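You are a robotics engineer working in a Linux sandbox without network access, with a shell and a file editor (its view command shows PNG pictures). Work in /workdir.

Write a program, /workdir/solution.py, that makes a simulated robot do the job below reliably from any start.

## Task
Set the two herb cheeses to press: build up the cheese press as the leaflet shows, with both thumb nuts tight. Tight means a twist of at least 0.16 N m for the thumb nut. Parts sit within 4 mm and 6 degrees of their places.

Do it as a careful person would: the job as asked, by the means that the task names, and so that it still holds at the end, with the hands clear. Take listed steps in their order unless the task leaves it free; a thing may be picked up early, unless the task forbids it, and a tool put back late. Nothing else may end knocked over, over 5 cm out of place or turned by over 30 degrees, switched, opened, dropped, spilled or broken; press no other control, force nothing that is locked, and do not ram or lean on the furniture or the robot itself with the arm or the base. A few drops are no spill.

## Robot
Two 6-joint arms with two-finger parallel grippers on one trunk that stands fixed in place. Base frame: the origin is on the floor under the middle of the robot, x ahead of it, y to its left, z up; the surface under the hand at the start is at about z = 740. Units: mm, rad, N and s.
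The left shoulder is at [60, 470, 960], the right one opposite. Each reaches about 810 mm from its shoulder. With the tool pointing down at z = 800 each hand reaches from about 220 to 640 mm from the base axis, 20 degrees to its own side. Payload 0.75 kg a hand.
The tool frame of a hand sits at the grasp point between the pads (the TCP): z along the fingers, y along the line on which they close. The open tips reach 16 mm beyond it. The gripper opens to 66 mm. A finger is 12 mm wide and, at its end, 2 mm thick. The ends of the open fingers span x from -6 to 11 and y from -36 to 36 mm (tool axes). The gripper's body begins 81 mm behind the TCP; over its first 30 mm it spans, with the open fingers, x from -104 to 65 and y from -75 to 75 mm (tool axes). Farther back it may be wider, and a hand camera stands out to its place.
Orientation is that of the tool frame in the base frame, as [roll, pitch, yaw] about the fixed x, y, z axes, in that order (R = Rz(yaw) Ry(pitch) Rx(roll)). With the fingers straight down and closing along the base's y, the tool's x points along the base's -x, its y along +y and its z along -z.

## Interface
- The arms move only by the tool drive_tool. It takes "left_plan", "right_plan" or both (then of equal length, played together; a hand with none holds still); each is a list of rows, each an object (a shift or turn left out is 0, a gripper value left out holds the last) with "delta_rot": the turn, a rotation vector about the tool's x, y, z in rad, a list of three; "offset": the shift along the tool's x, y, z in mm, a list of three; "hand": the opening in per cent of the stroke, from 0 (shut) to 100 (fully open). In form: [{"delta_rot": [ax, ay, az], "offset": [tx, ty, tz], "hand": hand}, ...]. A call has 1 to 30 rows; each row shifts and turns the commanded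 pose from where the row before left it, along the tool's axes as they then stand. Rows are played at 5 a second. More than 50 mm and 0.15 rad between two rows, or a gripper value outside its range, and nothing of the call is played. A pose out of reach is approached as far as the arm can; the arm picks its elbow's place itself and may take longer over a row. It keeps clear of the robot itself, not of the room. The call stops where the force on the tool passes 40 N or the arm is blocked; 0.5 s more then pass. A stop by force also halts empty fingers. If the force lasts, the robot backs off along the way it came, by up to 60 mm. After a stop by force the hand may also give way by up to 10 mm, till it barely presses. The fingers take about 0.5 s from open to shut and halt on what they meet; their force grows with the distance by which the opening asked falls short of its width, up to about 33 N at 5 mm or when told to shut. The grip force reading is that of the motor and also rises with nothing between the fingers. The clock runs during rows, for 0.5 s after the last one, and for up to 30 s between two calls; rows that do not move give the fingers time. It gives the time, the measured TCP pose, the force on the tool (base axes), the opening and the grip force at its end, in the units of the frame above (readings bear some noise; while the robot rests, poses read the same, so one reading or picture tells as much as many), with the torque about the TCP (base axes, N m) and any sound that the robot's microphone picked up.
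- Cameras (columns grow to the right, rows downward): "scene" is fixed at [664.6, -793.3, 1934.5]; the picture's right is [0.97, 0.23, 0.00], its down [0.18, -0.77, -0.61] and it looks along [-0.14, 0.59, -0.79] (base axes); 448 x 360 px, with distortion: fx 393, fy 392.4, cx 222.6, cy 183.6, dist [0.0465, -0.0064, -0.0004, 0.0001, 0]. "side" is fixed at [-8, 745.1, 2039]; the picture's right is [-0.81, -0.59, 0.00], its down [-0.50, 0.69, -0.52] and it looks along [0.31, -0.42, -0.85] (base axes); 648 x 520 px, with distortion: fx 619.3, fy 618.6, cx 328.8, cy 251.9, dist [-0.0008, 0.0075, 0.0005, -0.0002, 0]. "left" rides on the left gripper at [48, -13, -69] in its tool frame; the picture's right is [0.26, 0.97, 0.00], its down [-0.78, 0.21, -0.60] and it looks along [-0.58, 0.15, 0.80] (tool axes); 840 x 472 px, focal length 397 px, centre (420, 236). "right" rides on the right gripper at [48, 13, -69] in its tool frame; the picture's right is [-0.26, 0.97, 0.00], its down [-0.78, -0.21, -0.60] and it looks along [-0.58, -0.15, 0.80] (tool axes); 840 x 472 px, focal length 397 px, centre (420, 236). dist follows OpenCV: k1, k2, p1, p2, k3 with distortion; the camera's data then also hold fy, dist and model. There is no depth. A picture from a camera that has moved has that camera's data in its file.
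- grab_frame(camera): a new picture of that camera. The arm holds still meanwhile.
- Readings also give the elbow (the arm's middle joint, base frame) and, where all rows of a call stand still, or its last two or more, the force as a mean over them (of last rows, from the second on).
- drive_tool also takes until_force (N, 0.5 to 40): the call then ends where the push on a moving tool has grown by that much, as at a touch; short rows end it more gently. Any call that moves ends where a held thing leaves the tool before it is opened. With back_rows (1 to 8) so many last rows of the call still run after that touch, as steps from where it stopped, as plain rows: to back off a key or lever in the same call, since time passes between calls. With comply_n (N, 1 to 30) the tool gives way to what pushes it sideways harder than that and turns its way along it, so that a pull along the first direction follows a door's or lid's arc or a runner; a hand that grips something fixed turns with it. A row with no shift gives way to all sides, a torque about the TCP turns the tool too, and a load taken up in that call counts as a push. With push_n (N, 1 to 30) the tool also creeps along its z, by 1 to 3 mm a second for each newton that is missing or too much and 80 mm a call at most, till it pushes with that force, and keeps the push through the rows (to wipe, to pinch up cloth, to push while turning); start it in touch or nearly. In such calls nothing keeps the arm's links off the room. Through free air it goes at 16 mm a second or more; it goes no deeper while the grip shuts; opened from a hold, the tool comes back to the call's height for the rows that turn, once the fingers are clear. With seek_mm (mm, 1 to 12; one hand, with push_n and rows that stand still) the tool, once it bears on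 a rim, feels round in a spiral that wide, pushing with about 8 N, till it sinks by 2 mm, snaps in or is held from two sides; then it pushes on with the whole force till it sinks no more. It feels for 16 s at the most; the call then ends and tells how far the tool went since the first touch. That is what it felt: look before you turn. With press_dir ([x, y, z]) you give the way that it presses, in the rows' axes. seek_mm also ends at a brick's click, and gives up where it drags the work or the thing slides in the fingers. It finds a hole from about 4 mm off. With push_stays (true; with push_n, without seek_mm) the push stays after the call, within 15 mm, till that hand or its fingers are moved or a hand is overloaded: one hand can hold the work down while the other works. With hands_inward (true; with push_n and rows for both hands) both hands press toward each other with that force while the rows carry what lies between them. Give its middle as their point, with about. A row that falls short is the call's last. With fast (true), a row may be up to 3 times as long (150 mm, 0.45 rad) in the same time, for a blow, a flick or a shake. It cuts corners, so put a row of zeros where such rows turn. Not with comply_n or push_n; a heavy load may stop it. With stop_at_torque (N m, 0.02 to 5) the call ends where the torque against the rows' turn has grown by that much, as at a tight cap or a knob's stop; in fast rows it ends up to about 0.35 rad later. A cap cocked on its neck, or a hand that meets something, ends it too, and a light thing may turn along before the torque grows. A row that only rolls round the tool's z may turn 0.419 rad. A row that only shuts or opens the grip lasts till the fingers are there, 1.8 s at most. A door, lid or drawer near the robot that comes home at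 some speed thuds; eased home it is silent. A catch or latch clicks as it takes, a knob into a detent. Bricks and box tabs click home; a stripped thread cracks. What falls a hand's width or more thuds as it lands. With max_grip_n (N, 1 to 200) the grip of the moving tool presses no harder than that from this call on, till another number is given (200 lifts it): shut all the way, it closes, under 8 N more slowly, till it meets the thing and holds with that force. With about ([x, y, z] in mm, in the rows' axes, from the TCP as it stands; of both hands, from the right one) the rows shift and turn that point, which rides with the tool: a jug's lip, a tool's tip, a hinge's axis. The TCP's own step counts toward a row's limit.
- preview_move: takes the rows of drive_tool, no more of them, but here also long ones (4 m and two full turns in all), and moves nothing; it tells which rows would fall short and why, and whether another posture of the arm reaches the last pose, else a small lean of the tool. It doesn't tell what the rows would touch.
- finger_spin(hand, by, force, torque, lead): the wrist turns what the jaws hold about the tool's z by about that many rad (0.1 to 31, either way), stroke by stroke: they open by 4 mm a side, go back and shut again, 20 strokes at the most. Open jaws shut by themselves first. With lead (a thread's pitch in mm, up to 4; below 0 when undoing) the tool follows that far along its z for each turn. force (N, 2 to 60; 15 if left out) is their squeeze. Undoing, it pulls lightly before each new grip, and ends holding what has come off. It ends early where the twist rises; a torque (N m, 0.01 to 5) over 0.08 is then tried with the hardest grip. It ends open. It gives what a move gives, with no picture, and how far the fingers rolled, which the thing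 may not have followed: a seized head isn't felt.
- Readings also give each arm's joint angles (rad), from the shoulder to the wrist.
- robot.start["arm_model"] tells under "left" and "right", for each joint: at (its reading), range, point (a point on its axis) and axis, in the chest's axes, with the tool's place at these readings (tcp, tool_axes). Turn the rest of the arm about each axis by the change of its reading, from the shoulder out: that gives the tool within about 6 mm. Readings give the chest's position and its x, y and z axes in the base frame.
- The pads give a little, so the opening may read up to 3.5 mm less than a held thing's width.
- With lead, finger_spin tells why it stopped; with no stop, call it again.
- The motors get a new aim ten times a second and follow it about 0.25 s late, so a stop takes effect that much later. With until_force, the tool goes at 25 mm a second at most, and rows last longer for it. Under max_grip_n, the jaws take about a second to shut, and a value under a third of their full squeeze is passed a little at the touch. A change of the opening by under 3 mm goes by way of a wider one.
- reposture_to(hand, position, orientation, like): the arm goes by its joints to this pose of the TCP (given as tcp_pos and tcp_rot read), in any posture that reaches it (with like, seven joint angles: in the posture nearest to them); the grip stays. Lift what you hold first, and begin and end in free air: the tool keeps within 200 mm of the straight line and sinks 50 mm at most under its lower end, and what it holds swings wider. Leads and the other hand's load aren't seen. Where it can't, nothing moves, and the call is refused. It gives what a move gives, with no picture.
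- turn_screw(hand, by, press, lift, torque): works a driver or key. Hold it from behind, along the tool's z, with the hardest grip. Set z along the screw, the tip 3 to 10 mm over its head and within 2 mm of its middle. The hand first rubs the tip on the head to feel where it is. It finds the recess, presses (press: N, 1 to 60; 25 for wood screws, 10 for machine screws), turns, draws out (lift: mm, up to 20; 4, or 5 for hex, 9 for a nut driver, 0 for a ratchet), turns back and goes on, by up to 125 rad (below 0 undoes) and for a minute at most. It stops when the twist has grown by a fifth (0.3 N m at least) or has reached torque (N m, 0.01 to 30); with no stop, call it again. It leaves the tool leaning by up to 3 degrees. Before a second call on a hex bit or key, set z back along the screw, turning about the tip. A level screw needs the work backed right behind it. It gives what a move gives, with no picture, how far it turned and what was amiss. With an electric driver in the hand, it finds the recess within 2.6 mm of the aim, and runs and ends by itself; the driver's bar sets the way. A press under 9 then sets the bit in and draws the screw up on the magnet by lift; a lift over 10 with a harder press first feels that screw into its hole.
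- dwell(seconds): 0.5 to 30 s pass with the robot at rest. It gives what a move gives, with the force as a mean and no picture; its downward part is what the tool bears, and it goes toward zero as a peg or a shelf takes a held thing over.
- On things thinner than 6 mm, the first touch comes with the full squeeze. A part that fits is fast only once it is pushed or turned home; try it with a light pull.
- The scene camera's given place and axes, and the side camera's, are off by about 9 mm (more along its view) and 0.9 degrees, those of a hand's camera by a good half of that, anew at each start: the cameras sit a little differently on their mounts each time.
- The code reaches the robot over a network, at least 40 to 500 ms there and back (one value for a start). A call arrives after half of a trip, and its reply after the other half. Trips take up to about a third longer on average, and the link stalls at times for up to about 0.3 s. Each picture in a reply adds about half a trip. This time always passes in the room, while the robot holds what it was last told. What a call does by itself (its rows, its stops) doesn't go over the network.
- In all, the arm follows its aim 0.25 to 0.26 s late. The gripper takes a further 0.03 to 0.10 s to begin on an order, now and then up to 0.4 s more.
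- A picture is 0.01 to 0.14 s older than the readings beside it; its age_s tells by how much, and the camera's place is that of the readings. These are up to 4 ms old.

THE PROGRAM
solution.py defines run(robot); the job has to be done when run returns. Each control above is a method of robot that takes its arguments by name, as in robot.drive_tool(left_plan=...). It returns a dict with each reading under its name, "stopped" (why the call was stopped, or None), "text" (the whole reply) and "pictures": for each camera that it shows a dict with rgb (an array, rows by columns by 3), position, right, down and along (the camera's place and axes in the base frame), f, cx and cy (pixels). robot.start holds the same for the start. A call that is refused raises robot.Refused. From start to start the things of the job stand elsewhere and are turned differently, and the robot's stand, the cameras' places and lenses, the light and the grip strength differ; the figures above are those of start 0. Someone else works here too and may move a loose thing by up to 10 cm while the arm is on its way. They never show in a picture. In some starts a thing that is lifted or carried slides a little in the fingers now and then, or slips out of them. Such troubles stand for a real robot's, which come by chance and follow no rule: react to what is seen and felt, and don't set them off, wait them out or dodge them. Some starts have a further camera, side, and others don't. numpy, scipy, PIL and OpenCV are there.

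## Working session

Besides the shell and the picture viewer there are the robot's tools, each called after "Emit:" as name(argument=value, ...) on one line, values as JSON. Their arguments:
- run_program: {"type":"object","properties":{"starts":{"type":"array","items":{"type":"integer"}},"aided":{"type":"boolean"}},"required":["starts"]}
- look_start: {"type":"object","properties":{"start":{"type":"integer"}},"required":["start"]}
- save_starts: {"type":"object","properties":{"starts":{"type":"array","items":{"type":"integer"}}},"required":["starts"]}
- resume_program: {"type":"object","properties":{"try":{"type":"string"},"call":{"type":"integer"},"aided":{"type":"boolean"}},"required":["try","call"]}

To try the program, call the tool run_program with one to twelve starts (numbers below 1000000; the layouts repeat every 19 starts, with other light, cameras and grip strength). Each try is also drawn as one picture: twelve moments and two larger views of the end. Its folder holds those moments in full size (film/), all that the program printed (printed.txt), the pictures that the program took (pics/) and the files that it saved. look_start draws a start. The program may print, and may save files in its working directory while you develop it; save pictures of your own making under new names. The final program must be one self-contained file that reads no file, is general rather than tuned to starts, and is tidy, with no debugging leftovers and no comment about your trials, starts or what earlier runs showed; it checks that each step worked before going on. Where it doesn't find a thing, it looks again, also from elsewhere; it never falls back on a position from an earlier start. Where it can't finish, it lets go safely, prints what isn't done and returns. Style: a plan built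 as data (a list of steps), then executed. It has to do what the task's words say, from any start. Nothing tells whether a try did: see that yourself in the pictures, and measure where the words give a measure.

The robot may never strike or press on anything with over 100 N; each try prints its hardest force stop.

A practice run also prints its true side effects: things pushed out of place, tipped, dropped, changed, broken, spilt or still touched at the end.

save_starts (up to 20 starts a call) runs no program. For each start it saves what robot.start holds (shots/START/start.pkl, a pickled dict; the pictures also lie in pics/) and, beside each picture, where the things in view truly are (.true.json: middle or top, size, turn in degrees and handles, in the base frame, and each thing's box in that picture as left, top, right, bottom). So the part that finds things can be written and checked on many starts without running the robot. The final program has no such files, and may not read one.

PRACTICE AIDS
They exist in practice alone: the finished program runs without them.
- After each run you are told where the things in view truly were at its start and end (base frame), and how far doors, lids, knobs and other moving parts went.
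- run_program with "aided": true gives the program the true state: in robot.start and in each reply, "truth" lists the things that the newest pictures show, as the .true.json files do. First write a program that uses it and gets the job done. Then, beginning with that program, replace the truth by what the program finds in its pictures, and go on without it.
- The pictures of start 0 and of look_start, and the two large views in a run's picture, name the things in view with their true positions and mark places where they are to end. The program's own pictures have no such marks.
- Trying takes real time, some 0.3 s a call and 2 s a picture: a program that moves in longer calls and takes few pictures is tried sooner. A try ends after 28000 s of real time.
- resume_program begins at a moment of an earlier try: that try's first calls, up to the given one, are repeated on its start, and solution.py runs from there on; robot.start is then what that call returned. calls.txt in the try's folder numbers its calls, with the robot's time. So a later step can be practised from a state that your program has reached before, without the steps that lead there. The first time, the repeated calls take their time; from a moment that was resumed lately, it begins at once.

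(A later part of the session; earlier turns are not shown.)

```bash
cd /workdir/dev; wc -l src/*; cat src/a_geometry.py src/b_shapes.py
```

```text
    84 src/a_geometry.py
   121 src/b_shapes.py
   259 src/c_vision.py
   452 src/d_world.py
   317 src/e_planning.py
   184 src/f_arm.py
   550 src/g_job.py
  1967 total
"""Build up the cheese press with two arms and their hand cameras.

The parts are found by fitting their outlines to the pictures. The same fit calibrates the
arms, so that a part in the fingers can be lined up with its place. PLAN lists the steps.
Lengths are in mm and angles in rad; a pose is a 4 x 4 matrix.
"""
import functools
import itertools
from collections import namedtuple

import cv2
import numpy as np
from numpy.linalg import inv, norm
from scipy.linalg import block_diag
from scipy.spatial import ConvexHull
from scipy.spatial.transform import Rotation

TABLE = 740.0
WORK_AREA = np.array([[195.0, -780.0], [860.0, 780.0]])
DEG = np.pi / 180
UP = np.array([0.0, 0.0, 1.0])


class Setback(Exception):
    """A step did not come out as it should."""


# ---------------------------------------------------------------------------- geometry

def frame(shift=(0, 0, 0), turn=(0, 0, 0)):
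    pose = np.eye(4)
    pose[:3, :3] = cv2.Rodrigues(np.array(turn, float))[0]
    pose[:3, 3] = shift
    return pose


def rise(height):
    return frame((0, 0, height))


def spin(angle):
    return frame(turn=(0, 0, angle))


def turn_of(pose):
    return Rotation.from_matrix(pose[:3, :3]).as_rotvec()


def apply(pose, points):
    return np.asarray(points) @ pose[:3, :3].T + pose[:3, 3]


def about(point, turn):
    """The motion that turns space about a point."""
    return frame(point, turn) @ frame(-np.asarray(point))


def nudged(pose, step):
    """The pose shifted by step[:3] and turned about its own origin by step[3:], in outer axes."""
    return frame(step[:3]) @ about(pose[:3, 3], step[3:]) @ pose


def unit(vectors):
    return vectors / np.maximum(norm(vectors, axis=-1, keepdims=True), 1e-9)


def cross(a, b):
    product = np.empty(np.broadcast_shapes(a.shape, b.shape))
    for i, j, k in ((0, 1, 2), (1, 2, 0), (2, 0, 1)):
        product[..., i] = a[..., j] * b[..., k] - a[..., k] * b[..., j]
    return product


def tilt_of(pose):
    return float(np.arccos(np.clip(pose[2, 2], -1, 1)))


def bearing(vector):
    return float(np.arctan2(vector[1], vector[0]))


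def corners(xs, ys, zs):
    return np.array(list(itertools.product(xs, ys, zs)), float)


# ---------------------------------------------------------------------------- shapes

def oblong(length, width, radius, centre=(0, 0)):
    """Points around a rectangle with round corners, anticlockwise."""
    count = int(np.clip(radius, 4, 16))
    arcs = []
    for quarter, signs in enumerate([(1, 1), (-1, 1), (-1, -1), (1, -1)]):
        angles = (quarter + (np.arange(count) + 0.5) / count) * np.pi / 2
        middle = np.multiply(signs, (length / 2 - radius, width / 2 - radius)) + centre
        arcs.append(middle + radius * np.c_[np.cos(angles), np.sin(angles)])
    points = []
    for arc, following in zip(arcs, arcs[1:] + arcs[:1]):
        side = np.linspace(arc[-1], following[0], 2 + int(norm(following[0] - arc[-1]) / 4))
        points += [arc, side[1:-1]]
    return np.pad(np.vstack(points), ((0, 0), (0, 1)))


def circle(radius, centre=(0, 0), lobe=0.0):
    """Points around a circle, or around a knob with eight lobes of that height."""
    angles = np.linspace(0, 2 * np.pi, 64 if radius > 7 else 32, endpoint=False)
    radii = radius + lobe * np.cos(8 * angles)
    return np.c_[centre[0] + radii * np.cos(angles), centre[1] + radii * np.sin(angles), 0 * angles]


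def normals_of(rim):
    ahead = unit(np.roll(rim, -1, 0) - rim)
    return cross(unit(ahead + np.roll(ahead, 1, 0)), UP)


class Prism:
    """A body with upright sides. Bores show as rims in its top; a floor makes the bore a cavity."""
    SIDES = np.vstack([circle(1.0)[::2], UP, -UP])

    def __init__(self, rim, low, high, bevel=0.5, bores=(), floor=None, faint=False):
        self.rim, self.low, self.high, self.bevel, self.faint = rim, low, high, bevel, faint
        self.normals = normals_of(rim)
        self.convex_normals = normals_of(cv2.blur(np.tile(rim, (3, 1)), (1, 9))[len(rim):2 * len(rim)])
        self.bores = [(bore + UP * high, normals_of(bore)) for bore in bores]
        self.cavity = None if floor is None else Prism(bores[0], floor, high + 1)
        self.vertices = np.vstack([rim + UP * low, rim + UP * high])
        self.extent = (self.vertices @ self.SIDES.T).max(0)
        self.middle = self.vertices.mean(0)
        self.radius = norm(self.vertices - self.middle, axis=1).max()

    def distance(self, points):
        """How far the points lie outside of the body, at least."""
        return (points @ self.SIDES.T - self.extent).max(-1)

    def edges(self, eye):
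        """Points of the outline seen from the eye, their outward normals, and which are not bores."""
        facing = ((eye - self.rim) * self.convex_normals).sum(1) > 0
        core, along = self.rim - self.bevel * self.normals, cross(UP, self.normals)
        low, high = self.low + self.bevel, self.high - self.bevel
        pieces = []
        for height, sign, in_view in ((low, -1, eye[2] < low), (high, 1, eye[2] > high)):
            shown = facing != in_view
            pieces.append((core[shown] + UP * height, along[shown], self.normals[shown] + sign * UP))
        heights = np.arange(low + 1, high, 2.0)[:, None] * UP
        for i in np.flatnonzero(facing != np.roll(facing, 1)):
            pieces.append((core[i] + heights, UP + 0 * heights, self.normals[i] + 0 * heights))
        outer = sum(len(piece[0]) for piece in pieces)
        if eye[2] > self.high + 10:
            pieces += [(bore, cross(UP, normals), normals) for bore, normals in self.bores]
        points, along, outward = (np.vstack(column) for column in zip(*pieces))
        normals = unit(cross(along, points - eye))
        normals *= np.where((normals * outward).sum(1) < 0, -1, 1)[:, None]
        points[:outer] += self.bevel * normals[:outer]
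        return points, normals, np.arange(len(points)) < outer

    def hides(self, eye, points):
        rays = points - eye
        hidden = norm(cross(unit(rays), self.middle - eye), axis=1) < self.radius
        if hidden.any():
            rays = rays[hidden]
            slopes = rays @ self.SIDES.T + 1e-9
            meets = (self.extent - 0.3 - self.SIDES @ eye) / slopes
            enter = np.where(slopes < 0, meets, 0).max(1)
            blocked = enter < np.where(slopes > 0, meets, 1).min(1).clip(max=1)
            if self.cavity:
                blocked &= np.maximum(self.cavity.distance(eye + rays * enter[:, None]),
                                      self.cavity.distance(eye + rays)) > 0.5
            hidden[hidden] = blocked
        return hidden


ROD_X, ROD_TOP = 105.0, 181.0
RING_X = 43.0
SIDES_OF_PRESS = (-1, 1)

# Each kind has its origin under its middle. `turns` is the order of its symmetry, 0 if round.
Kind = namedtuple("Kind", "count colour turns prisms")
KINDS = {
    "base": Kind(1, "pale", 2, [Prism(oblong(250, 120, 12), 0.5, 13, 2)] + [
        Prism(circle(4, (side * ROD_X, 0)), 18, ROD_TOP, 1.8, faint=True) for side in SIDES_OF_PRESS]),
    "tray": Kind(1, "pale", 2, [Prism(oblong(170, 90, 8), 0, 22, 1.2, [oblong(164, 84, 5)], floor=4)]),
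    "grid": Kind(1, "blue", 2, [Prism(oblong(160, 80, 10), 0, 4.5, 0.8), Prism(oblong(8, 30, 2), 4, 34, 1.2)] + [
        Prism(circle(35, (side * RING_X, 0)), 4, 11, faint=True) for side in SIDES_OF_PRESS]),
    "mould": Kind(2, "pale", 0, [Prism(circle(30), 0, 60, 0.8, [circle(27)], floor=3)]),
    "cheese": Kind(2, "pale", 0, [Prism(circle(25.5), 0, 46, 4)]),
    "follower": Kind(2, "tan", 0, [Prism(circle(26), 0, 12, 1.5), Prism(circle(13), 12, 40, 1.5)]),
    "bar": Kind(1, "tan", 2, [
        Prism(oblong(244, 32, 1), 0, 16, 0.8, [circle(5, (side * ROD_X, 0)) for side in SIDES_OF_PRESS])]),
    "spring": Kind(2, "blue", 0, [Prism(circle(8.7), 0, 36, 1.5)]),
    "washer": Kind(2, "tan", 0, [Prism(circle(12), 0, 6, 0.5, [circle(5)])]),
    "nut": Kind(2, "red", 0, [Prism(circle(15.2, lobe=0.75), 6, 18, 0.3, [circle(4.1)]), Prism(circle(11), 0, 6, 0.3)]),
    "slate": Kind(1, "dark", 2, [Prism(oblong(160, 75, 10), 0, 8, 0.8)]),
}
FINISHED_PRESS = [Prism(oblong(244, 32, 1), 0, 128)] + [
    Prism(circle(16, (side * ROD_X, 0)), 0, 196) for side in SIDES_OF_PRESS]


def finger_pieces(opening):
    """The two fingers as convex sets of points in the tool frame."""
    tip = corners((-2, 7.8), (0, 2.2), (16.5,))
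    waist = corners((-13.2, 14.2), (3, 15.7), (-15,))
    root = corners((-24, 20), (5, 28), (-45,))
    hub = np.vstack([corners((10, 16), (3, 30), (-28,)), corners((10, 22), (3, 55), (-40, -58))])
    pieces = [np.vstack([tip, waist]), np.vstack([waist, root]), hub]
    return [(piece + (0, opening / 2, 0)) * (1, sign, 1) for sign in (1, -1) for piece in pieces]
```

```bash
cd /workdir/dev; cat src/c_vision.py
```

```text
# ---------------------------------------------------------------------------- pictures

FOCAL, CENTRE, SIZE = 397.1, np.array([419.5, 235.5]), np.array([840, 472])

# Colours as the log of red and of blue over green, taken against the table's.
SHADES = [  # name, middle, spread, range of the log of brightness
    ("table", (0.0, 0.0), (0.04, 0.06), (-1.3, 9)), ("pale", (0.16, 0.08), (0.04, 0.07), (-0.6, 9)),
    ("dark", (0.15, 0.12), (0.1, 0.1), (-9, -0.6)), ("red", (1.3, -0.15), (0.28, 0.2), (-9, 9)),
    ("tan", (0.41, -0.32), (0.07, 0.16), (-1.4, 9)), ("tan", (0.38, -1.2), (0.1, 0.3), (-1.8, 9)),
    ("blue", (-0.8, 0.62), (0.22, 0.08), (-9, 9)), ("blue", (-0.36, 0.85), (0.16, 0.14), (-9, 9)),
]
COLOURS = ["pale", "dark", "red", "tan", "blue"]
LABEL = {name: number for number, name in enumerate(["table", *COLOURS, "unseen"])}
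TABLE_TINT = np.array([-0.115, -0.15, 5.2])


def pixels_of(points):
    """Pixels of points that are given in the camera's frame."""
    return points[..., :2] / np.maximum(points[..., 2:], 1.0) * FOCAL + CENTRE


def rays_of(camera, pixels):
    return np.c_[(pixels - CENTRE) / FOCAL, np.ones(len(pixels))] @ camera[:3, :3].T


def on_level(camera, pixels, height):
    """Where the pixels' rays meet a level plane."""
    rays = rays_of(camera, pixels)
    return camera[:3, 3] + rays * (height - camera[2, 3]) / np.minimum(rays[:, 2:], -1e-3)


def lookup(image, pixels):
    columns, rows = (np.clip(np.rint(pixels[..., i]).astype(int), 0, SIZE[i] - 1) for i in (0, 1))
    return image[rows, columns]


def paint(mask, points, value):
    """Fill the convex hull of points that are given in the camera's frame."""
    points = points[points[:, 2] > 4]
    if len(points) > 2:
        cv2.fillConvexPoly(mask, cv2.convexHull(pixels_of(points).round().astype(np.int32)), value)


def profiles(image, pixels, normals, steps):
    grid = (pixels[:, None] + normals[:, None] * steps[None, :, None]).astype(np.float32)
    return cv2.remap(image, grid[..., 0], grid[..., 1], cv2.INTER_LINEAR, borderMode=cv2.BORDER_REPLICATE)


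def peaks(strength, steps, windows, least):
    """The strongest peak near the middle of each row, and whether it is a real one."""
    best = (strength * np.exp(-0.5 * (steps / windows[:, None]) ** 2)
            * (abs(steps) <= windows[:, None] + 0.5))[:, 1:-1].argmax(1) + 1
    before, top, after = (strength[np.arange(len(best)), best + i] for i in (-1, 0, 1))
    fine = np.clip(0.5 * (before - after) / np.minimum(before - 2 * top + after, -1e-6), -1, 1)
    return steps[best] + fine * (steps[1] - steps[0]), (top > least) & (top >= np.maximum(before, after))


class Picture:
    """A hand camera's picture with its colour labels and the arm's readings at that moment."""

    def __init__(self, rgb, joints, opening, tint):
        self.joints, self.opening = joints, opening
        self.image = cv2.GaussianBlur(rgb.astype(np.float32), (0, 0), 0.7)
        red, green, blue = cv2.split(np.log(self.image + 8))
        tones = [red - green, blue - green, green]
        sparse = np.stack([tone[::4, ::4].ravel() for tone in tones], 1)
        for spread in (0.08, 0.05):
            like = (norm(sparse[:, :2] - tint[:2], axis=1) < spread) & (abs(sparse[:, 2] - tint[2]) < 0.5)
            if like.sum() > 1200:
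                tint = np.median(sparse[like], 0)
        self.tint = tint
        reds, blues, light = (tone - np.float32(level) for tone, level in zip(tones, tint))
        misfit = np.stack([abs(reds - middle[0]) / spread[0] + abs(blues - middle[1]) / spread[1]
                           + np.float32(50) * ((light < least) | (light > most))
                           for _, middle, spread, (least, most) in SHADES])
        self.labels = np.array([LABEL[shade[0]] for shade in SHADES], np.uint8)[misfit.argmin(0)]

    def mask_fingers(self, mount):
        mask = np.zeros_like(self.labels)
        for piece in finger_pieces(self.opening):
            paint(mask, apply(inv(mount), piece), 1)
        mask = cv2.dilate(mask, np.ones((9, 9), np.uint8))
        mask[:3] = mask[-3:] = mask[:, :3] = mask[:, -3:] = 1
        self.labels[mask > 0] = LABEL["unseen"]

    def sharp_edges(self, pixels, normals, windows):
        """Offsets along the normals to the nearest change of colour or brightness."""
        steps = np.arange(-windows.max() - 1.5, windows.max() + 1.6, 0.5)
        shades = profiles(self.image, pixels, normals, steps)
        change = shades[:, 2:] - shades[:, :-2]
        return peaks(norm(change - 0.6 * change.mean(2, keepdims=True), axis=2), steps[1:-1], windows, 2.5)

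    def colour_edges(self, pixels, normals, windows, colours):
        """Offsets along the normals to the nearest place where a colour ends."""
        steps = np.arange(-round(windows.max()) - 4.5, round(windows.max()) + 5)
        labels = lookup(self.labels, pixels[:, None] + normals[:, None] * steps[None, :, None])
        inside = labels == colours[:, None]
        outside = np.where(labels == LABEL["table"], 1, 0.7 * (~inside & (labels != LABEL["unseen"])))
        count = len(steps) - 5
        strength = (sum(inside[:, i:i + count] for i in range(3)) * sum(outside[:, i:i + count] for i in range(3, 6)))
        return peaks(strength / 9, steps[2:-3] + 0.5, windows, 0.4)


def robust_step(slopes, offsets, scale, information, pull):
    """One Gauss-Newton step that discounts outliers, with the information that results.
    Columns of the slopes beyond the state are biases of unit spread, which are eliminated."""
    size = len(pull)
    prior = np.eye(slopes.shape[1])
    prior[:size, :size] = information
    step, pull = np.zeros(len(prior)), np.pad(pull, (0, len(prior) - size))
    for _ in range(4):
        weights = 0.3 / (scale ** 2 + (offsets - slopes @ step) ** 2)
        total = prior + slopes.T @ (slopes * weights[:, None])
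        step = np.linalg.solve(total, slopes.T @ (weights * offsets) + pull)
    return step[:size], total[:size, :size] - total[:size, size:] @ inv(total[size:, size:]) @ total[size:, :size]


def in_picture(camera, points, normals):
    """Pixels of edge points, the edges' normals there, and pixels per mm of the points' motion."""
    local, across = (points - camera[:3, 3]) @ camera[:3, :3], normals @ camera[:3, :2]
    gain = FOCAL / np.maximum(local[:, 2], 1) / np.maximum(norm(across, axis=1), 1e-3)
    return pixels_of(local), unit(across), normals * gain[:, None]


def motion_slopes(points, gradients, origin, axes):
    """Pixels per mm and per rad of a shift and a turn about the origin, given in these axes."""
    return np.c_[gradients @ axes, cross(points - origin, gradients) @ axes]


def find_mount(pictures, nominal):
    """The camera's true place on the hand, from the outlines of the open fingers."""
    lines = np.array([[(7.8, 2.2, 16.5), (14.2, 15.7, -15)], [(-2, 0, 16.5), (7.8, 0, 16.5)],
                      [(-2, 0, 16.5), (-13.2, 3, -15)]]) + (0, pictures[0].opening / 2, 0)
    lines = np.vstack([lines, lines * (1, -1, 1)])
    points = np.vstack([np.linspace(*line, 16)[1:-1] for line in lines])
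    along = np.repeat(lines[:, 1] - lines[:, 0], 14, 0)
    core = np.repeat([lines[:3].mean((0, 1)), lines[3:].mean((0, 1))], 42, 0)
    brightness = np.median([picture.image.max(2) for picture in pictures], 0)
    information = np.diag(np.r_[4, 4, 11, [0.45 * DEG] * 3] ** -2.0)
    results = []
    for x, y, depth in corners((-5, 5), (-5, 5), (-22, -7, 7, 20)):
        error = np.array([x, y, depth, 0, 0, 0])
        for window in (45, 30, 16, 8, 4, 2, 2):
            mount = nominal @ frame(error[:3], error[3:])
            normals = unit(cross(along, points - mount[:3, 3]))
            normals *= np.sign(((points - core) * normals).sum(1))[:, None]
            pixels, across, gradients = in_picture(mount, points, normals)
            steps = np.arange(-window - 1.5, window + 1.6, 0.5)
            shades = profiles(brightness, pixels, across, steps)
            offsets, found = peaks(shades[:, 2:] - shades[:, :-2], steps[1:-1], np.full(len(points), window), 8)
            slopes = -motion_slopes(points, gradients, mount[:3, 3], mount[:3, :3])
            error += robust_step(slopes[found], offsets[found], max(window / 4, 0.3), information,
                                 -information @ error)[0]
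        results.append(((found & (abs(offsets) < 1)).sum(), nominal @ frame(error[:3], error[3:])))
    find_mount.dbg = sorted(r[0] for r in results)[::-1]  #dbg
    return max(results, key=lambda result: result[0])[1]


def blobs_of(mask):
    """The contours of a mask's patches, without specks and threads."""
    mask = cv2.morphologyEx(mask.astype(np.uint8), cv2.MORPH_CLOSE, np.ones((3, 3), np.uint8))
    mask = cv2.morphologyEx(mask, cv2.MORPH_OPEN, np.ones((5, 5), np.uint8))
    contours = cv2.findContours(mask, cv2.RETR_EXTERNAL, cv2.CHAIN_APPROX_NONE)[0]
    return [contour[:, 0].astype(np.float32) for contour in contours if len(contour) >= 20]


def landmarks(picture, camera):
    """Kind and middle pixel of each patch that is wholly in view and has the size of a known thing."""
    cut = cv2.dilate((picture.labels == LABEL["unseen"]).astype(np.uint8), np.ones((7, 7), np.uint8))
    marks = []
    for colour in COLOURS:
        for blob in blobs_of(picture.labels == LABEL[colour]):
            ground = on_level(camera, blob, TABLE).astype(np.float32)
            moments = cv2.moments(ground[:, :2].copy())
            middle = np.array([moments["m10"], moments["m01"], TABLE * moments["m00"]]) / max(moments["m00"], 1)
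            if lookup(cut, blob).mean() > 0.05 or norm(middle - camera[:3, 3]) > 750:
                continue
            misfits = {}
            for name, kind in KINDS.items():
                if kind.colour == colour:
                    shape = pixels_of(apply(inv(camera), kind.prisms[0].vertices + middle)).astype(np.float32)
                    misfits[name] = abs(np.log(cv2.contourArea(cv2.convexHull(shape)) / cv2.contourArea(blob)))
            if min(misfits.values()) < 0.5:
                marks.append((min(misfits, key=misfits.get), pixels_of(apply(inv(camera), middle))))
    return marks


def bare_outline(kind, pose, camera):
    """Pixels and normals of the line along which a thing of this kind would meet its background."""
    eye = apply(inv(pose), camera[:3, 3])
    prisms = [prism for prism in KINDS[kind].prisms if not prism.faint]
    pieces = []
    for prism in prisms:
        points, normals, keep = prism.edges(eye)
        for other in prisms:
            if other is not prism:
                keep &= ~other.hides(eye, eye + 3 * (points - eye))
        pieces.append(np.c_[points, normals][keep])
    pieces = np.vstack(pieces)
    pixels, across, _ = in_picture(camera, apply(pose, pieces[:, :3]), pieces[:, 3:] @ pose[:3, :3].T)
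    keep = thinned(pixels, max(2, np.ptp(pixels, axis=0).sum() / 45))
    return pixels[keep], across[keep]


def thinned(pixels, spacing):
    """Picks points of a run so that they lie about that many pixels apart."""
    length = np.r_[0, np.cumsum(norm(np.diff(pixels, axis=0), axis=1))]
    return np.diff(length // spacing, prepend=-1) > 0


def contrast(labels, colour, pixels, across, slack):
    """For each point of an outline: how well it parts the colour from a background, 0 to 1."""
    inner, outer = (lookup(labels, pixels + sign * slack * across) for sign in (-1, 1))
    background = np.full(len(LABEL), 0.55)
    background[[LABEL["table"], LABEL["dark"]]] = 1, 0.85
    background[LABEL[colour]] = 0
    seen = (inner != LABEL["unseen"]) & (outer != LABEL["unseen"])
    return np.where(seen, (inner == LABEL[colour]) * background[outer], 0.35)


def slack_for(kind, camera, point):
    """How many pixels an outline may be off in a rough match."""
    size = np.sqrt(np.prod(np.ptp(KINDS[kind].prisms[0].rim[:, :2], axis=0)))
    return max(2.5, 0.06 * size * FOCAL / apply(inv(camera), point)[2])


def score_of(kind, pose, labels, camera):
    return contrast(labels, KINDS[kind].colour, *bare_outline(kind, pose, camera),
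                    slack_for(kind, camera, pose[:3, 3])).mean()


def match(kind, rest, labels, camera, blob):
    """The best score and pose of a thing of this kind, lying in its rest pose, on a blob of pixels."""
    colour, prism = KINDS[kind].colour, KINDS[kind].prisms[0]
    height = apply(rest, prism.middle)[2]
    ground = on_level(camera, blob, height)
    heading = cv2.minAreaRect(ground[:, :2].astype(np.float32))[2] * DEG
    lying = abs(rest[2, 2]) < 0.9
    turns = np.arange(24) * np.pi / 12 if lying else [0, np.pi / 2] if KINDS[kind].turns else [0]
    trials = [(ground.mean(0), heading + turn) for turn in turns]
    slack = slack_for(kind, camera, ground.mean(0))
    reach, step = np.minimum(np.ptp(blob, axis=0) / 2, 14 * slack) + slack, slack
    for swing in (7 * DEG, 3 * DEG, 1.5 * DEG, 0):
        shifts = corners(*(np.arange(-(side // step), side // step + 1) * step for side in reach), (0,))[:, :2]
        results = []
        for middle, heading in trials:
            pose = frame(middle * (1, 1, 0), (0, 0, heading)) @ rest
            pixels, across = bare_outline(kind, pose, camera)
            scores = contrast(labels, colour, pixels + shifts[:, None], across, slack).mean(1)
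            pixel = pixels_of(apply(inv(camera), middle)) + shifts[scores >= scores.max() - 0.01].mean(0)
            results.append((scores.max(), on_level(camera, pixel[None], height)[0], heading))
        score, middle, heading = max(results, key=lambda result: result[0])
        if score < 0.35:
            break
        trials = [(middle, heading + turn) for turn in ((0, -swing, swing) if len(turns) > 1 else (0,))]
        reach, step = (2 * slack, 2 * slack), slack / 2
    return score, frame(middle * (1, 1, 0), (0, 0, heading)) @ rest
```

```bash
cd /workdir/dev; cat src/d_world.py
```

```text
# ---------------------------------------------------------------------------- the arms' geometry

SHOULDERS = {"left": np.array([60.0, 470.0, 960.0]), "right": np.array([60.0, -470.0, 960.0])}
MOUNTS = {"left": frame((48, -13, -69), np.radians([-31.13, -23.9, 72.39])),
          "right": frame((48, 13, -69), np.radians([-25.68, -33.25, 100.75]))}
UPPER_ARM, FOREARM, HAND = np.array([59.55, 0, 300]), 300.0, 199.7
JOINT_AXES = np.eye(3)[[2, 1, 1, 2, 1, 2]]
JOINT_SHIFTS = np.array([(0, 0, 0), (0, 0, 0), UPPER_ARM, UP * FOREARM, (0, 0, 0), (0, 0, 0)])


def joint_frames(side, joints):
    frames = [frame(SHOULDERS[side])]
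    for shift, axis, angle in zip(JOINT_SHIFTS, JOINT_AXES, joints):
        frames.append(frames[-1] @ frame(shift, axis * angle))
    return frames[1:]


def forward(side, joints):
    return joint_frames(side, joints)[-1] @ rise(HAND)


def backward(side, poses):
    """The joint angles for tool poses, elbow up; a pose out of reach gets a straight arm."""
    x, y, z = (poses[..., :3, 3] - HAND * poses[..., :3, 2] - SHOULDERS[side]).T
    upper, kink = norm(UPPER_ARM), np.arctan2(UPPER_ARM[0], UPPER_ARM[2])
    bend = np.arccos(np.clip((x * x + y * y + z * z - upper ** 2 - FOREARM ** 2) / (2 * upper * FOREARM), -1, 1))
    waist = np.arctan2(y, x)
    lean = np.arctan2(np.hypot(x, y), z) - kink - np.arctan2(FOREARM * np.sin(bend), upper + FOREARM * np.cos(bend))
    forearm = Rotation.from_euler("ZY", np.transpose([waist, lean + bend + kink])).as_matrix()
    hand = np.swapaxes(forearm, -1, -2) @ poses[..., :3, :3]
    return np.transpose([waist, lean, bend + kink, np.arctan2(hand[..., 1, 2], hand[..., 0, 2]),
                         np.arccos(np.clip(hand[..., 2, 2], -1, 1)), np.arctan2(hand[..., 2, 1], -hand[..., 2, 0])])


class Chain:
    """An arm's geometry with what is known of its errors: the offsets of its joint readings, of its
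    shoulder and of its tool, and a small remainder at the tool that changes with the posture."""
    SPREAD = np.r_[np.array([2, 1, 1, 4, 2, 3.5]) * DEG,
                   [4, 4, 2], np.repeat([0.12 * DEG, 1.2, 0.25 * DEG, 0.4, 0.07 * DEG], 3)]
    SIZE, REMAINDER = len(SPREAD), slice(18, None)

    def __init__(self, side):
        self.side, self.mount, self.tint = side, MOUNTS[side], TABLE_TINT
        self.errors = np.zeros(self.SIZE)
        self.joints = self.joints_at_look = np.zeros(6)

    def prior(self):
        """The errors' covariance: the tool may be degrees off, but its tips only some millimetres."""
        joints = backward(self.side, frame(SHOULDERS[self.side] + (520, 0, -140), (0, np.pi, 0)))
        tips = np.array([forward(self.side, joints + step)[:3, 3] for step in 1e-4 * np.eye(6)])
        slopes = np.pad((tips - forward(self.side, joints)[:3, 3]) / 1e-4, ((0, self.SIZE - 6), (0, 0)))
        return inv(np.diag(self.SPREAD ** -2.0) + slopes @ slopes.T / 3.0 ** 2)

    def misfits(self):
        """The displacements of the shoulder and of the tool."""
        tool = self.errors[12:18] + self.errors[self.REMAINDER]
        return frame(self.errors[6:9]) @ about(SHOULDERS[self.side], self.errors[9:12]), frame(tool[:3], tool[3:])

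    def pose_at(self, joints):
        shoulder, tool = self.misfits()
        return shoulder @ forward(self.side, joints + self.errors[:6]) @ tool

    def pose(self):
        return self.pose_at(self.joints)

    def camera(self):
        return self.pose() @ self.mount

    def joints_for(self, pose):
        """What the joints read when the tool truly has this pose."""
        shoulder, tool = self.misfits()
        return backward(self.side, inv(shoulder) @ pose @ inv(tool)) - self.errors[:6]

    def wrist(self, poses):
        """Where the wrist is, from the shoulder, when the tool has these poses."""
        return poses[..., :3, 3] - HAND * poses[..., :3, 2] - SHOULDERS[self.side] - self.errors[6:9]

    def slopes(self, points, gradients):
        """Pixels per unit of each error, for points that stand still in the room."""
        frames = joint_frames(self.side, self.joints + self.errors[:6])
        joints = [cross(points - at[:3, 3], gradients) @ (at[:3, :3] @ axis) for at, axis in zip(frames, JOINT_AXES)]
        pose = self.pose()
        tool = motion_slopes(points, gradients, pose[:3, 3], pose[:3, :3])
        return -np.c_[np.transpose(joints), motion_slopes(points, gradients, SHOULDERS[self.side], np.eye(3)),
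                      tool, tool]

    def shift(self, step):
        self.errors = self.errors + step


def align_roughly(views):
    """Set the offsets of the arms' joints and shoulders so that the landmarks of all views fall together."""
    arms, seen = list(dict.fromkeys(arm for arm, _ in views)), []
    for arm, picture in views:
        arm.joints = picture.joints
        seen.append(landmarks(picture, arm.camera()))
    names = [(view, kind) for view, marks in enumerate(seen) for kind, _ in marks]
    pairs = np.array([(i, j) for (i, first), (j, second) in itertools.combinations(enumerate(names), 2)
                      if first[0] != second[0] and first[1] == second[1]], int).reshape(-1, 2)

    def gaps(offsets):
        spots = []
        for arm, own in zip(arms, offsets.reshape(-1, 8)):
            arm.errors = np.pad(own, (0, Chain.SIZE - 8))
        for (arm, picture), marks in zip(views, seen):
            arm.joints = picture.joints
            camera = arm.camera()
            spots += [on_level(camera, pixel[None], TABLE + KINDS[kind].prisms[0].middle[2])[0, :2]
                      for kind, pixel in marks]
        return np.subtract(*np.reshape(spots, (-1, 2))[pairs.T]).ravel()

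    information = inv(block_diag(*(arm.prior()[:8, :8] for arm in arms)))
    offsets = np.zeros(len(information))
    for scale in np.geomspace(45, 5, 14):
        now = gaps(offsets)
        slopes = np.transpose([gaps(offsets + step) - now for step in 1e-4 * np.eye(len(offsets))]) / 1e-4
        weights = np.repeat((1 + (norm(now.reshape(-1, 2), axis=1) / scale) ** 2) ** -2.0, 2) / scale ** 2
        offsets -= np.linalg.solve(information + slopes.T @ (slopes * weights[:, None]),
                                   slopes.T @ (weights * now) + information @ offsets)
    gaps(offsets)


# ---------------------------------------------------------------------------- what is where

ON_TABLE = np.array([40, 40, 0.2, 0.15 * DEG, 0.15 * DEG, 20 * DEG])
SHIFTED = np.array([15, 15, 0, 0, 0, 10 * DEG])
IN_FINGERS = np.array([2.5, 0.4, 3.5, 0.9 * DEG, 5 * DEG, 1.5 * DEG])
PERCHED = np.array([40, 40, 5, 5 * DEG, 5 * DEG, 20 * DEG])  # a cheese may stand on the slate or on its edge

# The share of a thing's outline that was in view, and the shares of that part which lay on an
# edge, had the thing's colour inside, and had another colour outside as well.
Sighting = namedtuple("Sighting", "share sharp coloured distinct")
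UNSEEN = Sighting(0, 0, 0, 0)
FAINT, BORE, BACKED, OUTER = range(4)  # kinds of edges; a backed one has its own colour behind it
NEAR = 680.0  # things farther from the camera are neither entered nor struck off


def pooled(sightings):
    """Several sightings as one, each weighted by its share."""
    table = np.array(sightings, float)
    return Sighting(table[:, 0].sum(), *(table[:, 0] @ table[:, 1:] / max(table[:, 0].sum(), 1e-9)))


def overlap(kind, pose, other_kind, other_pose):
    """Whether two things of one colour would take up much the same room."""
    first, second = KINDS[kind].prisms[0], KINDS[other_kind].prisms[0]
    between = inv(pose) @ other_pose
    return KINDS[kind].colour == KINDS[other_kind].colour and min(
        first.distance(apply(between, second.middle)), second.distance(apply(inv(between), first.middle))) < 8


class Thing:
    """A part. Its parent is None in the room, the base once it is fitted, an arm while it is held."""

    def __init__(self, kind):
        self.kind, self.prisms = kind, KINDS[kind].prisms
        self.local = self.parent = None
        self.sighting, self.evidence, self.pinned = UNSEEN, 0.0, False

    def pose(self):
        return self.local if self.parent is None else self.parent.pose() @ self.local

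    def shift(self, step):
        self.local = nudged(self.local, step)

    def turn_half_a_lobe(self):
        self.local = self.local @ spin(np.pi / 8)

    def seen(self):
        """Whether the last picture showed it where it is thought to be."""
        return self.sighting.share > 0.04 and self.sighting.coloured > 0.6 and self.sighting.sharp > 0.35


class World:
    """One Kalman filter over the arms' errors and the poses of all things, fed by their outlines."""

    def __init__(self, arms):
        self.arms, self.things = arms, []
        self.covariance = None
        self.forget()

    def forget(self):
        self.things = []
        self.covariance = block_diag(*(arm.prior() for arm in self.arms))

    def block(self, member):
        if member in self.arms:
            start = Chain.SIZE * self.arms.index(member)
            return slice(start, start + Chain.SIZE)
        start = Chain.SIZE * len(self.arms) + 6 * self.things.index(member)
        return slice(start, start + 6)

    def drop(self, thing):
        block = self.block(thing)
        self.covariance = np.delete(np.delete(self.covariance, block, 0), block, 1)
        self.things.remove(thing)

    def put(self, thing, pose, spread, parent=None, pivot=None):
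        """Enter a thing at a pose, in place of what was known of it."""
        if thing in self.things:
            self.drop(thing)
        thing.parent, thing.local = parent, pose if parent is None else inv(parent.pose()) @ pose
        self.things.append(thing)
        self.covariance = np.pad(self.covariance, (0, 6))
        self.doubt(thing, spread, pivot)

    def doubt(self, thing, spread, pivot=None):
        """Add uncertainty to a thing's pose, in its parent's axes; turns are about the pivot."""
        root = np.diag(np.array(spread, float))
        if pivot is not None:
            root[:3, 3:] = cross(root[3:, 3:], thing.local[:3, 3] - pivot).T
        self.covariance[self.block(thing), self.block(thing)] += root @ root.T

    def loose(self, kind):
        """The things of a kind that stand about, the best attested first."""
        return sorted((thing for thing in self.things if thing.kind == kind and thing.parent is None),
                      key=lambda thing: -thing.evidence)

    def in_view(self, camera):
        shown = []
        for thing in self.things:
            local = apply(inv(camera) @ thing.pose(), np.vstack([prism.vertices[::4] for prism in thing.prisms]))
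            inside = (abs(pixels_of(local) - CENTRE) < SIZE / 2).all(1) & (local[:, 2] > 10)
            if inside.any() and local[inside, 2].min() < 750:
                shown.append(thing)
        return shown

    def outlines(self, camera, picture):
        """For each thing in view: its visible edge points and normals in its own frame, their roles,
        and the share of its outline that they make up."""
        shown, eye = self.in_view(camera), camera[:3, 3]
        bodies = [(index, thing.pose(), prism) for index, thing in enumerate(shown) for prism in thing.prisms]
        pieces, masks = [], {colour: np.zeros_like(picture.labels) for colour in COLOURS}
        for index, pose, prism in bodies:
            paint(masks[KINDS[shown[index].kind].colour], apply(inv(camera) @ pose, prism.vertices), 1)
        for number, (index, pose, prism) in enumerate(bodies):
            points, normals, outer = prism.edges(apply(inv(pose), eye))
            placed = apply(pose, points)
            pixels, across, _ = in_picture(camera, placed, normals @ pose[:3, :3].T)
            backed = lookup(masks[KINDS[shown[index].kind].colour], pixels + 4 * across)
            roles = np.where(prism.faint, FAINT, np.where(outer, OUTER - backed, BORE))
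            pieces.append(np.c_[points, normals, placed, roles, np.tile((index, number), (len(points), 1)),
                                lookup(picture.labels, pixels) != LABEL["unseen"]][thinned(pixels, 3.5)])
        if not pieces:
            return {}
        table = np.vstack(pieces)
        placed, roles, owners, numbers, visible = table[:, 6:9], *table[:, 9:12].T, table[:, 12] > 0
        for number, (_, pose, prism) in enumerate(bodies):
            tested = visible & (numbers != number)
            visible[tested] = ~prism.hides(apply(inv(pose), eye), apply(inv(pose), placed[tested]))
        outlines = {}
        for index, thing in enumerate(shown):
            own = visible & (owners == index)
            if (own & (roles > FAINT)).sum() > 5 or own.sum() > 20:
                share = visible[(owners == index) & (roles > FAINT)].mean()
                outlines[thing] = table[own, :3], table[own, 3:6], roles[own], share
        return outlines

    def measure(self, arm, picture, outlines, window):
        """How far the picture's edges lie from the outlines, and how that changes with the state."""
        owners = np.repeat(np.arange(len(outlines)), [len(outline[2]) for outline in outlines.values()])
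        poses = np.array([thing.pose() for thing in outlines])[owners]
        points, normals, roles = (np.concatenate(column) for column in list(zip(*outlines.values()))[:3])
        points = np.einsum("nij,nj->ni", poses[:, :3, :3], points) + poses[:, :3, 3]
        pixels, across, gradients = in_picture(arm.camera(), points, np.einsum("nij,nj->ni", poses[:, :3, :3], normals))
        slopes = np.zeros((len(points), len(self.covariance)))
        slopes[:, self.block(arm)] = arm.slopes(points, gradients)
        for index, member in enumerate(outlines):
            own = owners == index
            while isinstance(member, Thing):
                axes = np.eye(3) if member.parent is None else member.parent.pose()[:3, :3]
                slopes[own, self.block(member)] = motion_slopes(points[own], gradients[own], member.pose()[:3, 3], axes)
                member = member.parent
            if member is arm:
                slopes[own, self.block(arm)] = 0
        windows = np.clip(3 * np.sqrt(((slopes @ self.covariance) * slopes).sum(1)) + 1, 2, window)
        offsets, found = picture.sharp_edges(pixels, across, np.minimum(windows, 6))
        colours, wide = np.array([LABEL[KINDS[thing.kind].colour] for thing in outlines])[owners], windows > 6
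        if wide.any():
            offsets[wide], found[wide] = picture.colour_edges(pixels[wide], across[wide], windows[wide], colours[wide])
            found &= ~wide | (roles == OUTER)
        inside, outside = (lookup(picture.labels, pixels + step * across) == colours for step in (-2.5, 2.5))
        biases = np.zeros((len(points), len(outlines), 3))
        biases[np.arange(len(points)), owners] = (np.c_[1.5 * (roles != BORE), across]
                                                  * np.hypot(0.2, 0.08 * norm(gradients, axis=1))[:, None])
        for index, (thing, outline) in enumerate(outlines.items()):
            solid, outer = (owners == index) & (roles > FAINT), (owners == index) & (roles >= BACKED)
            thing.sighting = UNSEEN if not outer.any() else Sighting(
                outline[3], (found & (abs(offsets) < 1.3))[solid].mean(), inside[outer].mean(),
                (inside & ~outside)[outer].mean())
        self.dbg = owners, roles, offsets, found, gradients, points  #dbg
        return np.c_[slopes, biases.reshape(len(points), -1)][found], offsets[found]

    def fit(self, arm, picture, widest):
        """Move the estimate till the outlines lie on the picture's edges."""
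        total = information = inv(self.covariance)
        moved = np.zeros(len(self.covariance))
        for thing in self.things:
            thing.sighting = UNSEEN
        for windows in ([size for size in (36, 26, 18) if size <= widest], (12, 8, 5), (3, 2, 2)):
            outlines = self.outlines(arm.camera(), picture) if windows else {}
            for window in windows if outlines else ():
                step, total = robust_step(*self.measure(arm, picture, outlines, window), max(window / 4, 0.6),
                                          information, -information @ moved)
                moved += step
                for member in self.arms + self.things:
                    member.shift(step[self.block(member)])
        covariance = inv(total)
        self.covariance = (covariance + covariance.T) / 2

    def snapshot(self):
        return self.covariance.copy(), [arm.errors for arm in self.arms], {thing: thing.local for thing in self.things}

    def restore(self, snapshot):
        self.covariance, self.things = snapshot[0].copy(), list(snapshot[2])
        for arm, errors in zip(self.arms, snapshot[1]):
            arm.errors = errors
        for thing, local in snapshot[2].items():
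            thing.local = local

    def unexplained(self, camera, picture, known):
        """The labels without the known things, and the pixels of the work area that are clear of these."""
        covered, area = np.zeros_like(picture.labels), np.zeros_like(picture.labels)
        for thing in known:
            for prism in thing.prisms:
                paint(covered, apply(inv(camera) @ thing.pose(), prism.vertices), 1)
        spots = apply(inv(camera), corners(*(np.linspace(*span, 30) for span in WORK_AREA.T), (TABLE + 10,)))
        paint(area, spots[spots[:, 2] > 30], 1)
        labels = np.where(covered > 0, np.uint8(LABEL["unseen"]), picture.labels)
        return labels, (area > 0) & (cv2.dilate(covered, np.ones((7, 7), np.uint8)) == 0)

    def discover(self, camera, labels, free):
        """Score, pose and kind of each thing in the free part of a picture."""
        finds = []
        for colour in COLOURS:
            for blob in blobs_of((labels == LABEL[colour]) & free):
                ground = on_level(camera, blob, TABLE + 10)
                if norm(ground.mean(0) - camera[:3, 3]) > NEAR:
                    continue
                area = cv2.contourArea(ground[:, :2].astype(np.float32))
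                matches = [(*match(kind, rise(TABLE), labels, camera, blob), kind) for kind in KINDS
                           if KINDS[kind].colour == colour
                           and 0.35 < area / np.prod(np.ptp(KINDS[kind].prisms[0].rim[:, :2], axis=0)) < 9]
                if matches:
                    finds.append(max(matches, key=lambda found: found[0]))
        return [found for found in finds if found[0] > 0.72]

    def age(self, arm):
        """Let the remainder of the arm's error fade with the way that it has gone since it last looked."""
        kept = min(0.9, np.exp(-norm(arm.joints - arm.joints_at_look) / 0.4))
        remainder = np.arange(len(self.covariance))[self.block(arm)][Chain.REMAINDER]
        self.covariance[remainder] *= kept
        self.covariance[:, remainder] *= kept
        self.covariance[remainder, remainder] += (1 - kept ** 2) * Chain.SPREAD[Chain.REMAINDER] ** 2
        arm.errors, arm.joints_at_look = arm.errors.copy(), arm.joints
        arm.errors[Chain.REMAINDER] *= kept

    def doubtful(self, camera):
        """The loose things whose outline did not suit the last picture."""
        return [thing for thing in self.things if thing.parent is None and not thing.pinned and thing.sighting.share > 0.35
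                and norm(thing.pose()[:3, 3] - camera[:3, 3]) < NEAR
                and (thing.sighting.distinct < 0.65 or thing.sighting.sharp < 0.3)]

    def second_guess(self, arm, picture, before, suspects, change, merit, widest):
        """Fit again from the state before, with a change to the suspects. Return that state with the
        change made to those things whose merit it raises, and whether there are any."""
        was = {thing: merit(thing.sighting) for thing in suspects}
        self.restore(before)
        for thing in suspects:
            change(thing)
        self.fit(arm, picture, widest)
        bettered = [thing for thing in suspects if merit(thing.sighting) > was[thing] + 0.1]
        self.restore(before)
        for thing in bettered:
            change(thing)
        return self.snapshot(), bool(bettered)

    def observe(self, arm, picture, widest=12):
        """Take in a picture: refine what is known, drop what is gone, add what is new."""
        arm.joints = picture.joints
        self.age(arm)
        knobs = [thing for thing in self.things if thing.kind == "nut" and norm((thing.pose() - arm.camera())[:3, 3]) < 280]
        for knob in knobs:
            self.doubt(knob, np.r_[0, 0, 0, 6 * DEG * knob.local[:3, 2]])
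        before = self.snapshot()
        self.fit(arm, picture, widest)
        camera = arm.camera()
        knobs = [knob for knob in knobs if knob.sighting.share > 0.2 and knob.sighting.sharp < 0.6]
        if knobs:
            before, _ = self.second_guess(arm, picture, before, knobs, Thing.turn_half_a_lobe,
                                          lambda sighting: sighting.sharp, widest)
            self.fit(arm, picture, widest)
        if self.doubtful(camera):
            before, shifted = self.second_guess(arm, picture, before, self.doubtful(camera),
                                                lambda thing: self.doubt(thing, SHIFTED),
                                                lambda sighting: max(sighting.distinct, 0.6), 36)
            widest = 36 if shifted else widest
            self.fit(arm, picture, widest)
        doubtful = self.doubtful(camera)
        gone = [thing for thing in doubtful if thing.sighting.share > 0.55 and (
            thing.sighting.coloured < 0.2 or thing.evidence < 1 and thing.sighting.distinct < 0.35)]
        new = []
        labels, free = self.unexplained(camera, picture, set(self.in_view(camera)) - set(doubtful))
        for score, pose, kind in self.discover(camera, labels, free):
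            rivals = [thing for thing in self.things if overlap(thing.kind, thing.pose(), kind, pose)]
            if all(thing in doubtful and (thing.kind == kind or thing.evidence < 1 or thing in gone)
                   and score_of(thing.kind, thing.pose(), labels, camera) < score - 0.1 for thing in rivals):
                gone += [thing for thing in rivals if thing not in gone]
                new.append((kind, pose))
        if gone or new:
            self.restore(before)
            for thing in gone:
                self.drop(thing)
            for kind, pose in new:
                self.put(Thing(kind), pose, PERCHED if kind == "cheese" else ON_TABLE)
            self.fit(arm, picture, max(widest, 18))
        for thing in self.things:
            thing.evidence += thing.sighting.share * (thing.sighting.sharp + thing.sighting.distinct - 1)
        for kind in KINDS:
            for better, worse in itertools.combinations(self.loose(kind), 2):
                if worse in self.things and not worse.pinned and overlap(kind, better.pose(), kind, worse.pose()):
                    self.drop(worse)

    def follow_slide(self, arm, picture, thing, looseness):
        """Allow for a held thing having slid in the fingers, and far if it does not suit the picture
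        otherwise. One that hardly shows is left where it is."""
        before, trials = self.snapshot(), []
        for depth, spread in ((0, looseness), (0, 3), (5, 1), (10, 1)):
            thing.local = frame(-depth * arm.pose()[2, :3]) @ thing.local
            self.doubt(thing, IN_FINGERS * spread, FINGERTIP)
            start = self.snapshot()
            self.fit(arm, picture, 36)
            self.restore(before)
            if not trials and thing.sighting.share < 0.075:
                return
            trials.append((thing.seen() * thing.sighting.sharp + 0.15 * (not trials), start))
            if trials[0][0] > 0.7:
                break
        self.restore(max(trials, key=lambda trial: trial[0])[1])

    def review(self, views, thing, widest):
        """Fit earlier pictures again; return the sightings of one thing in them."""
        postures, sightings = [arm.joints for arm in self.arms], []
        for arm, picture in views:
            arm.joints = picture.joints
            self.age(arm)
            self.fit(arm, picture, widest)
            sightings.append(thing.sighting)
        for arm, joints in zip(self.arms, postures):
            arm.joints = joints
        return sightings
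```

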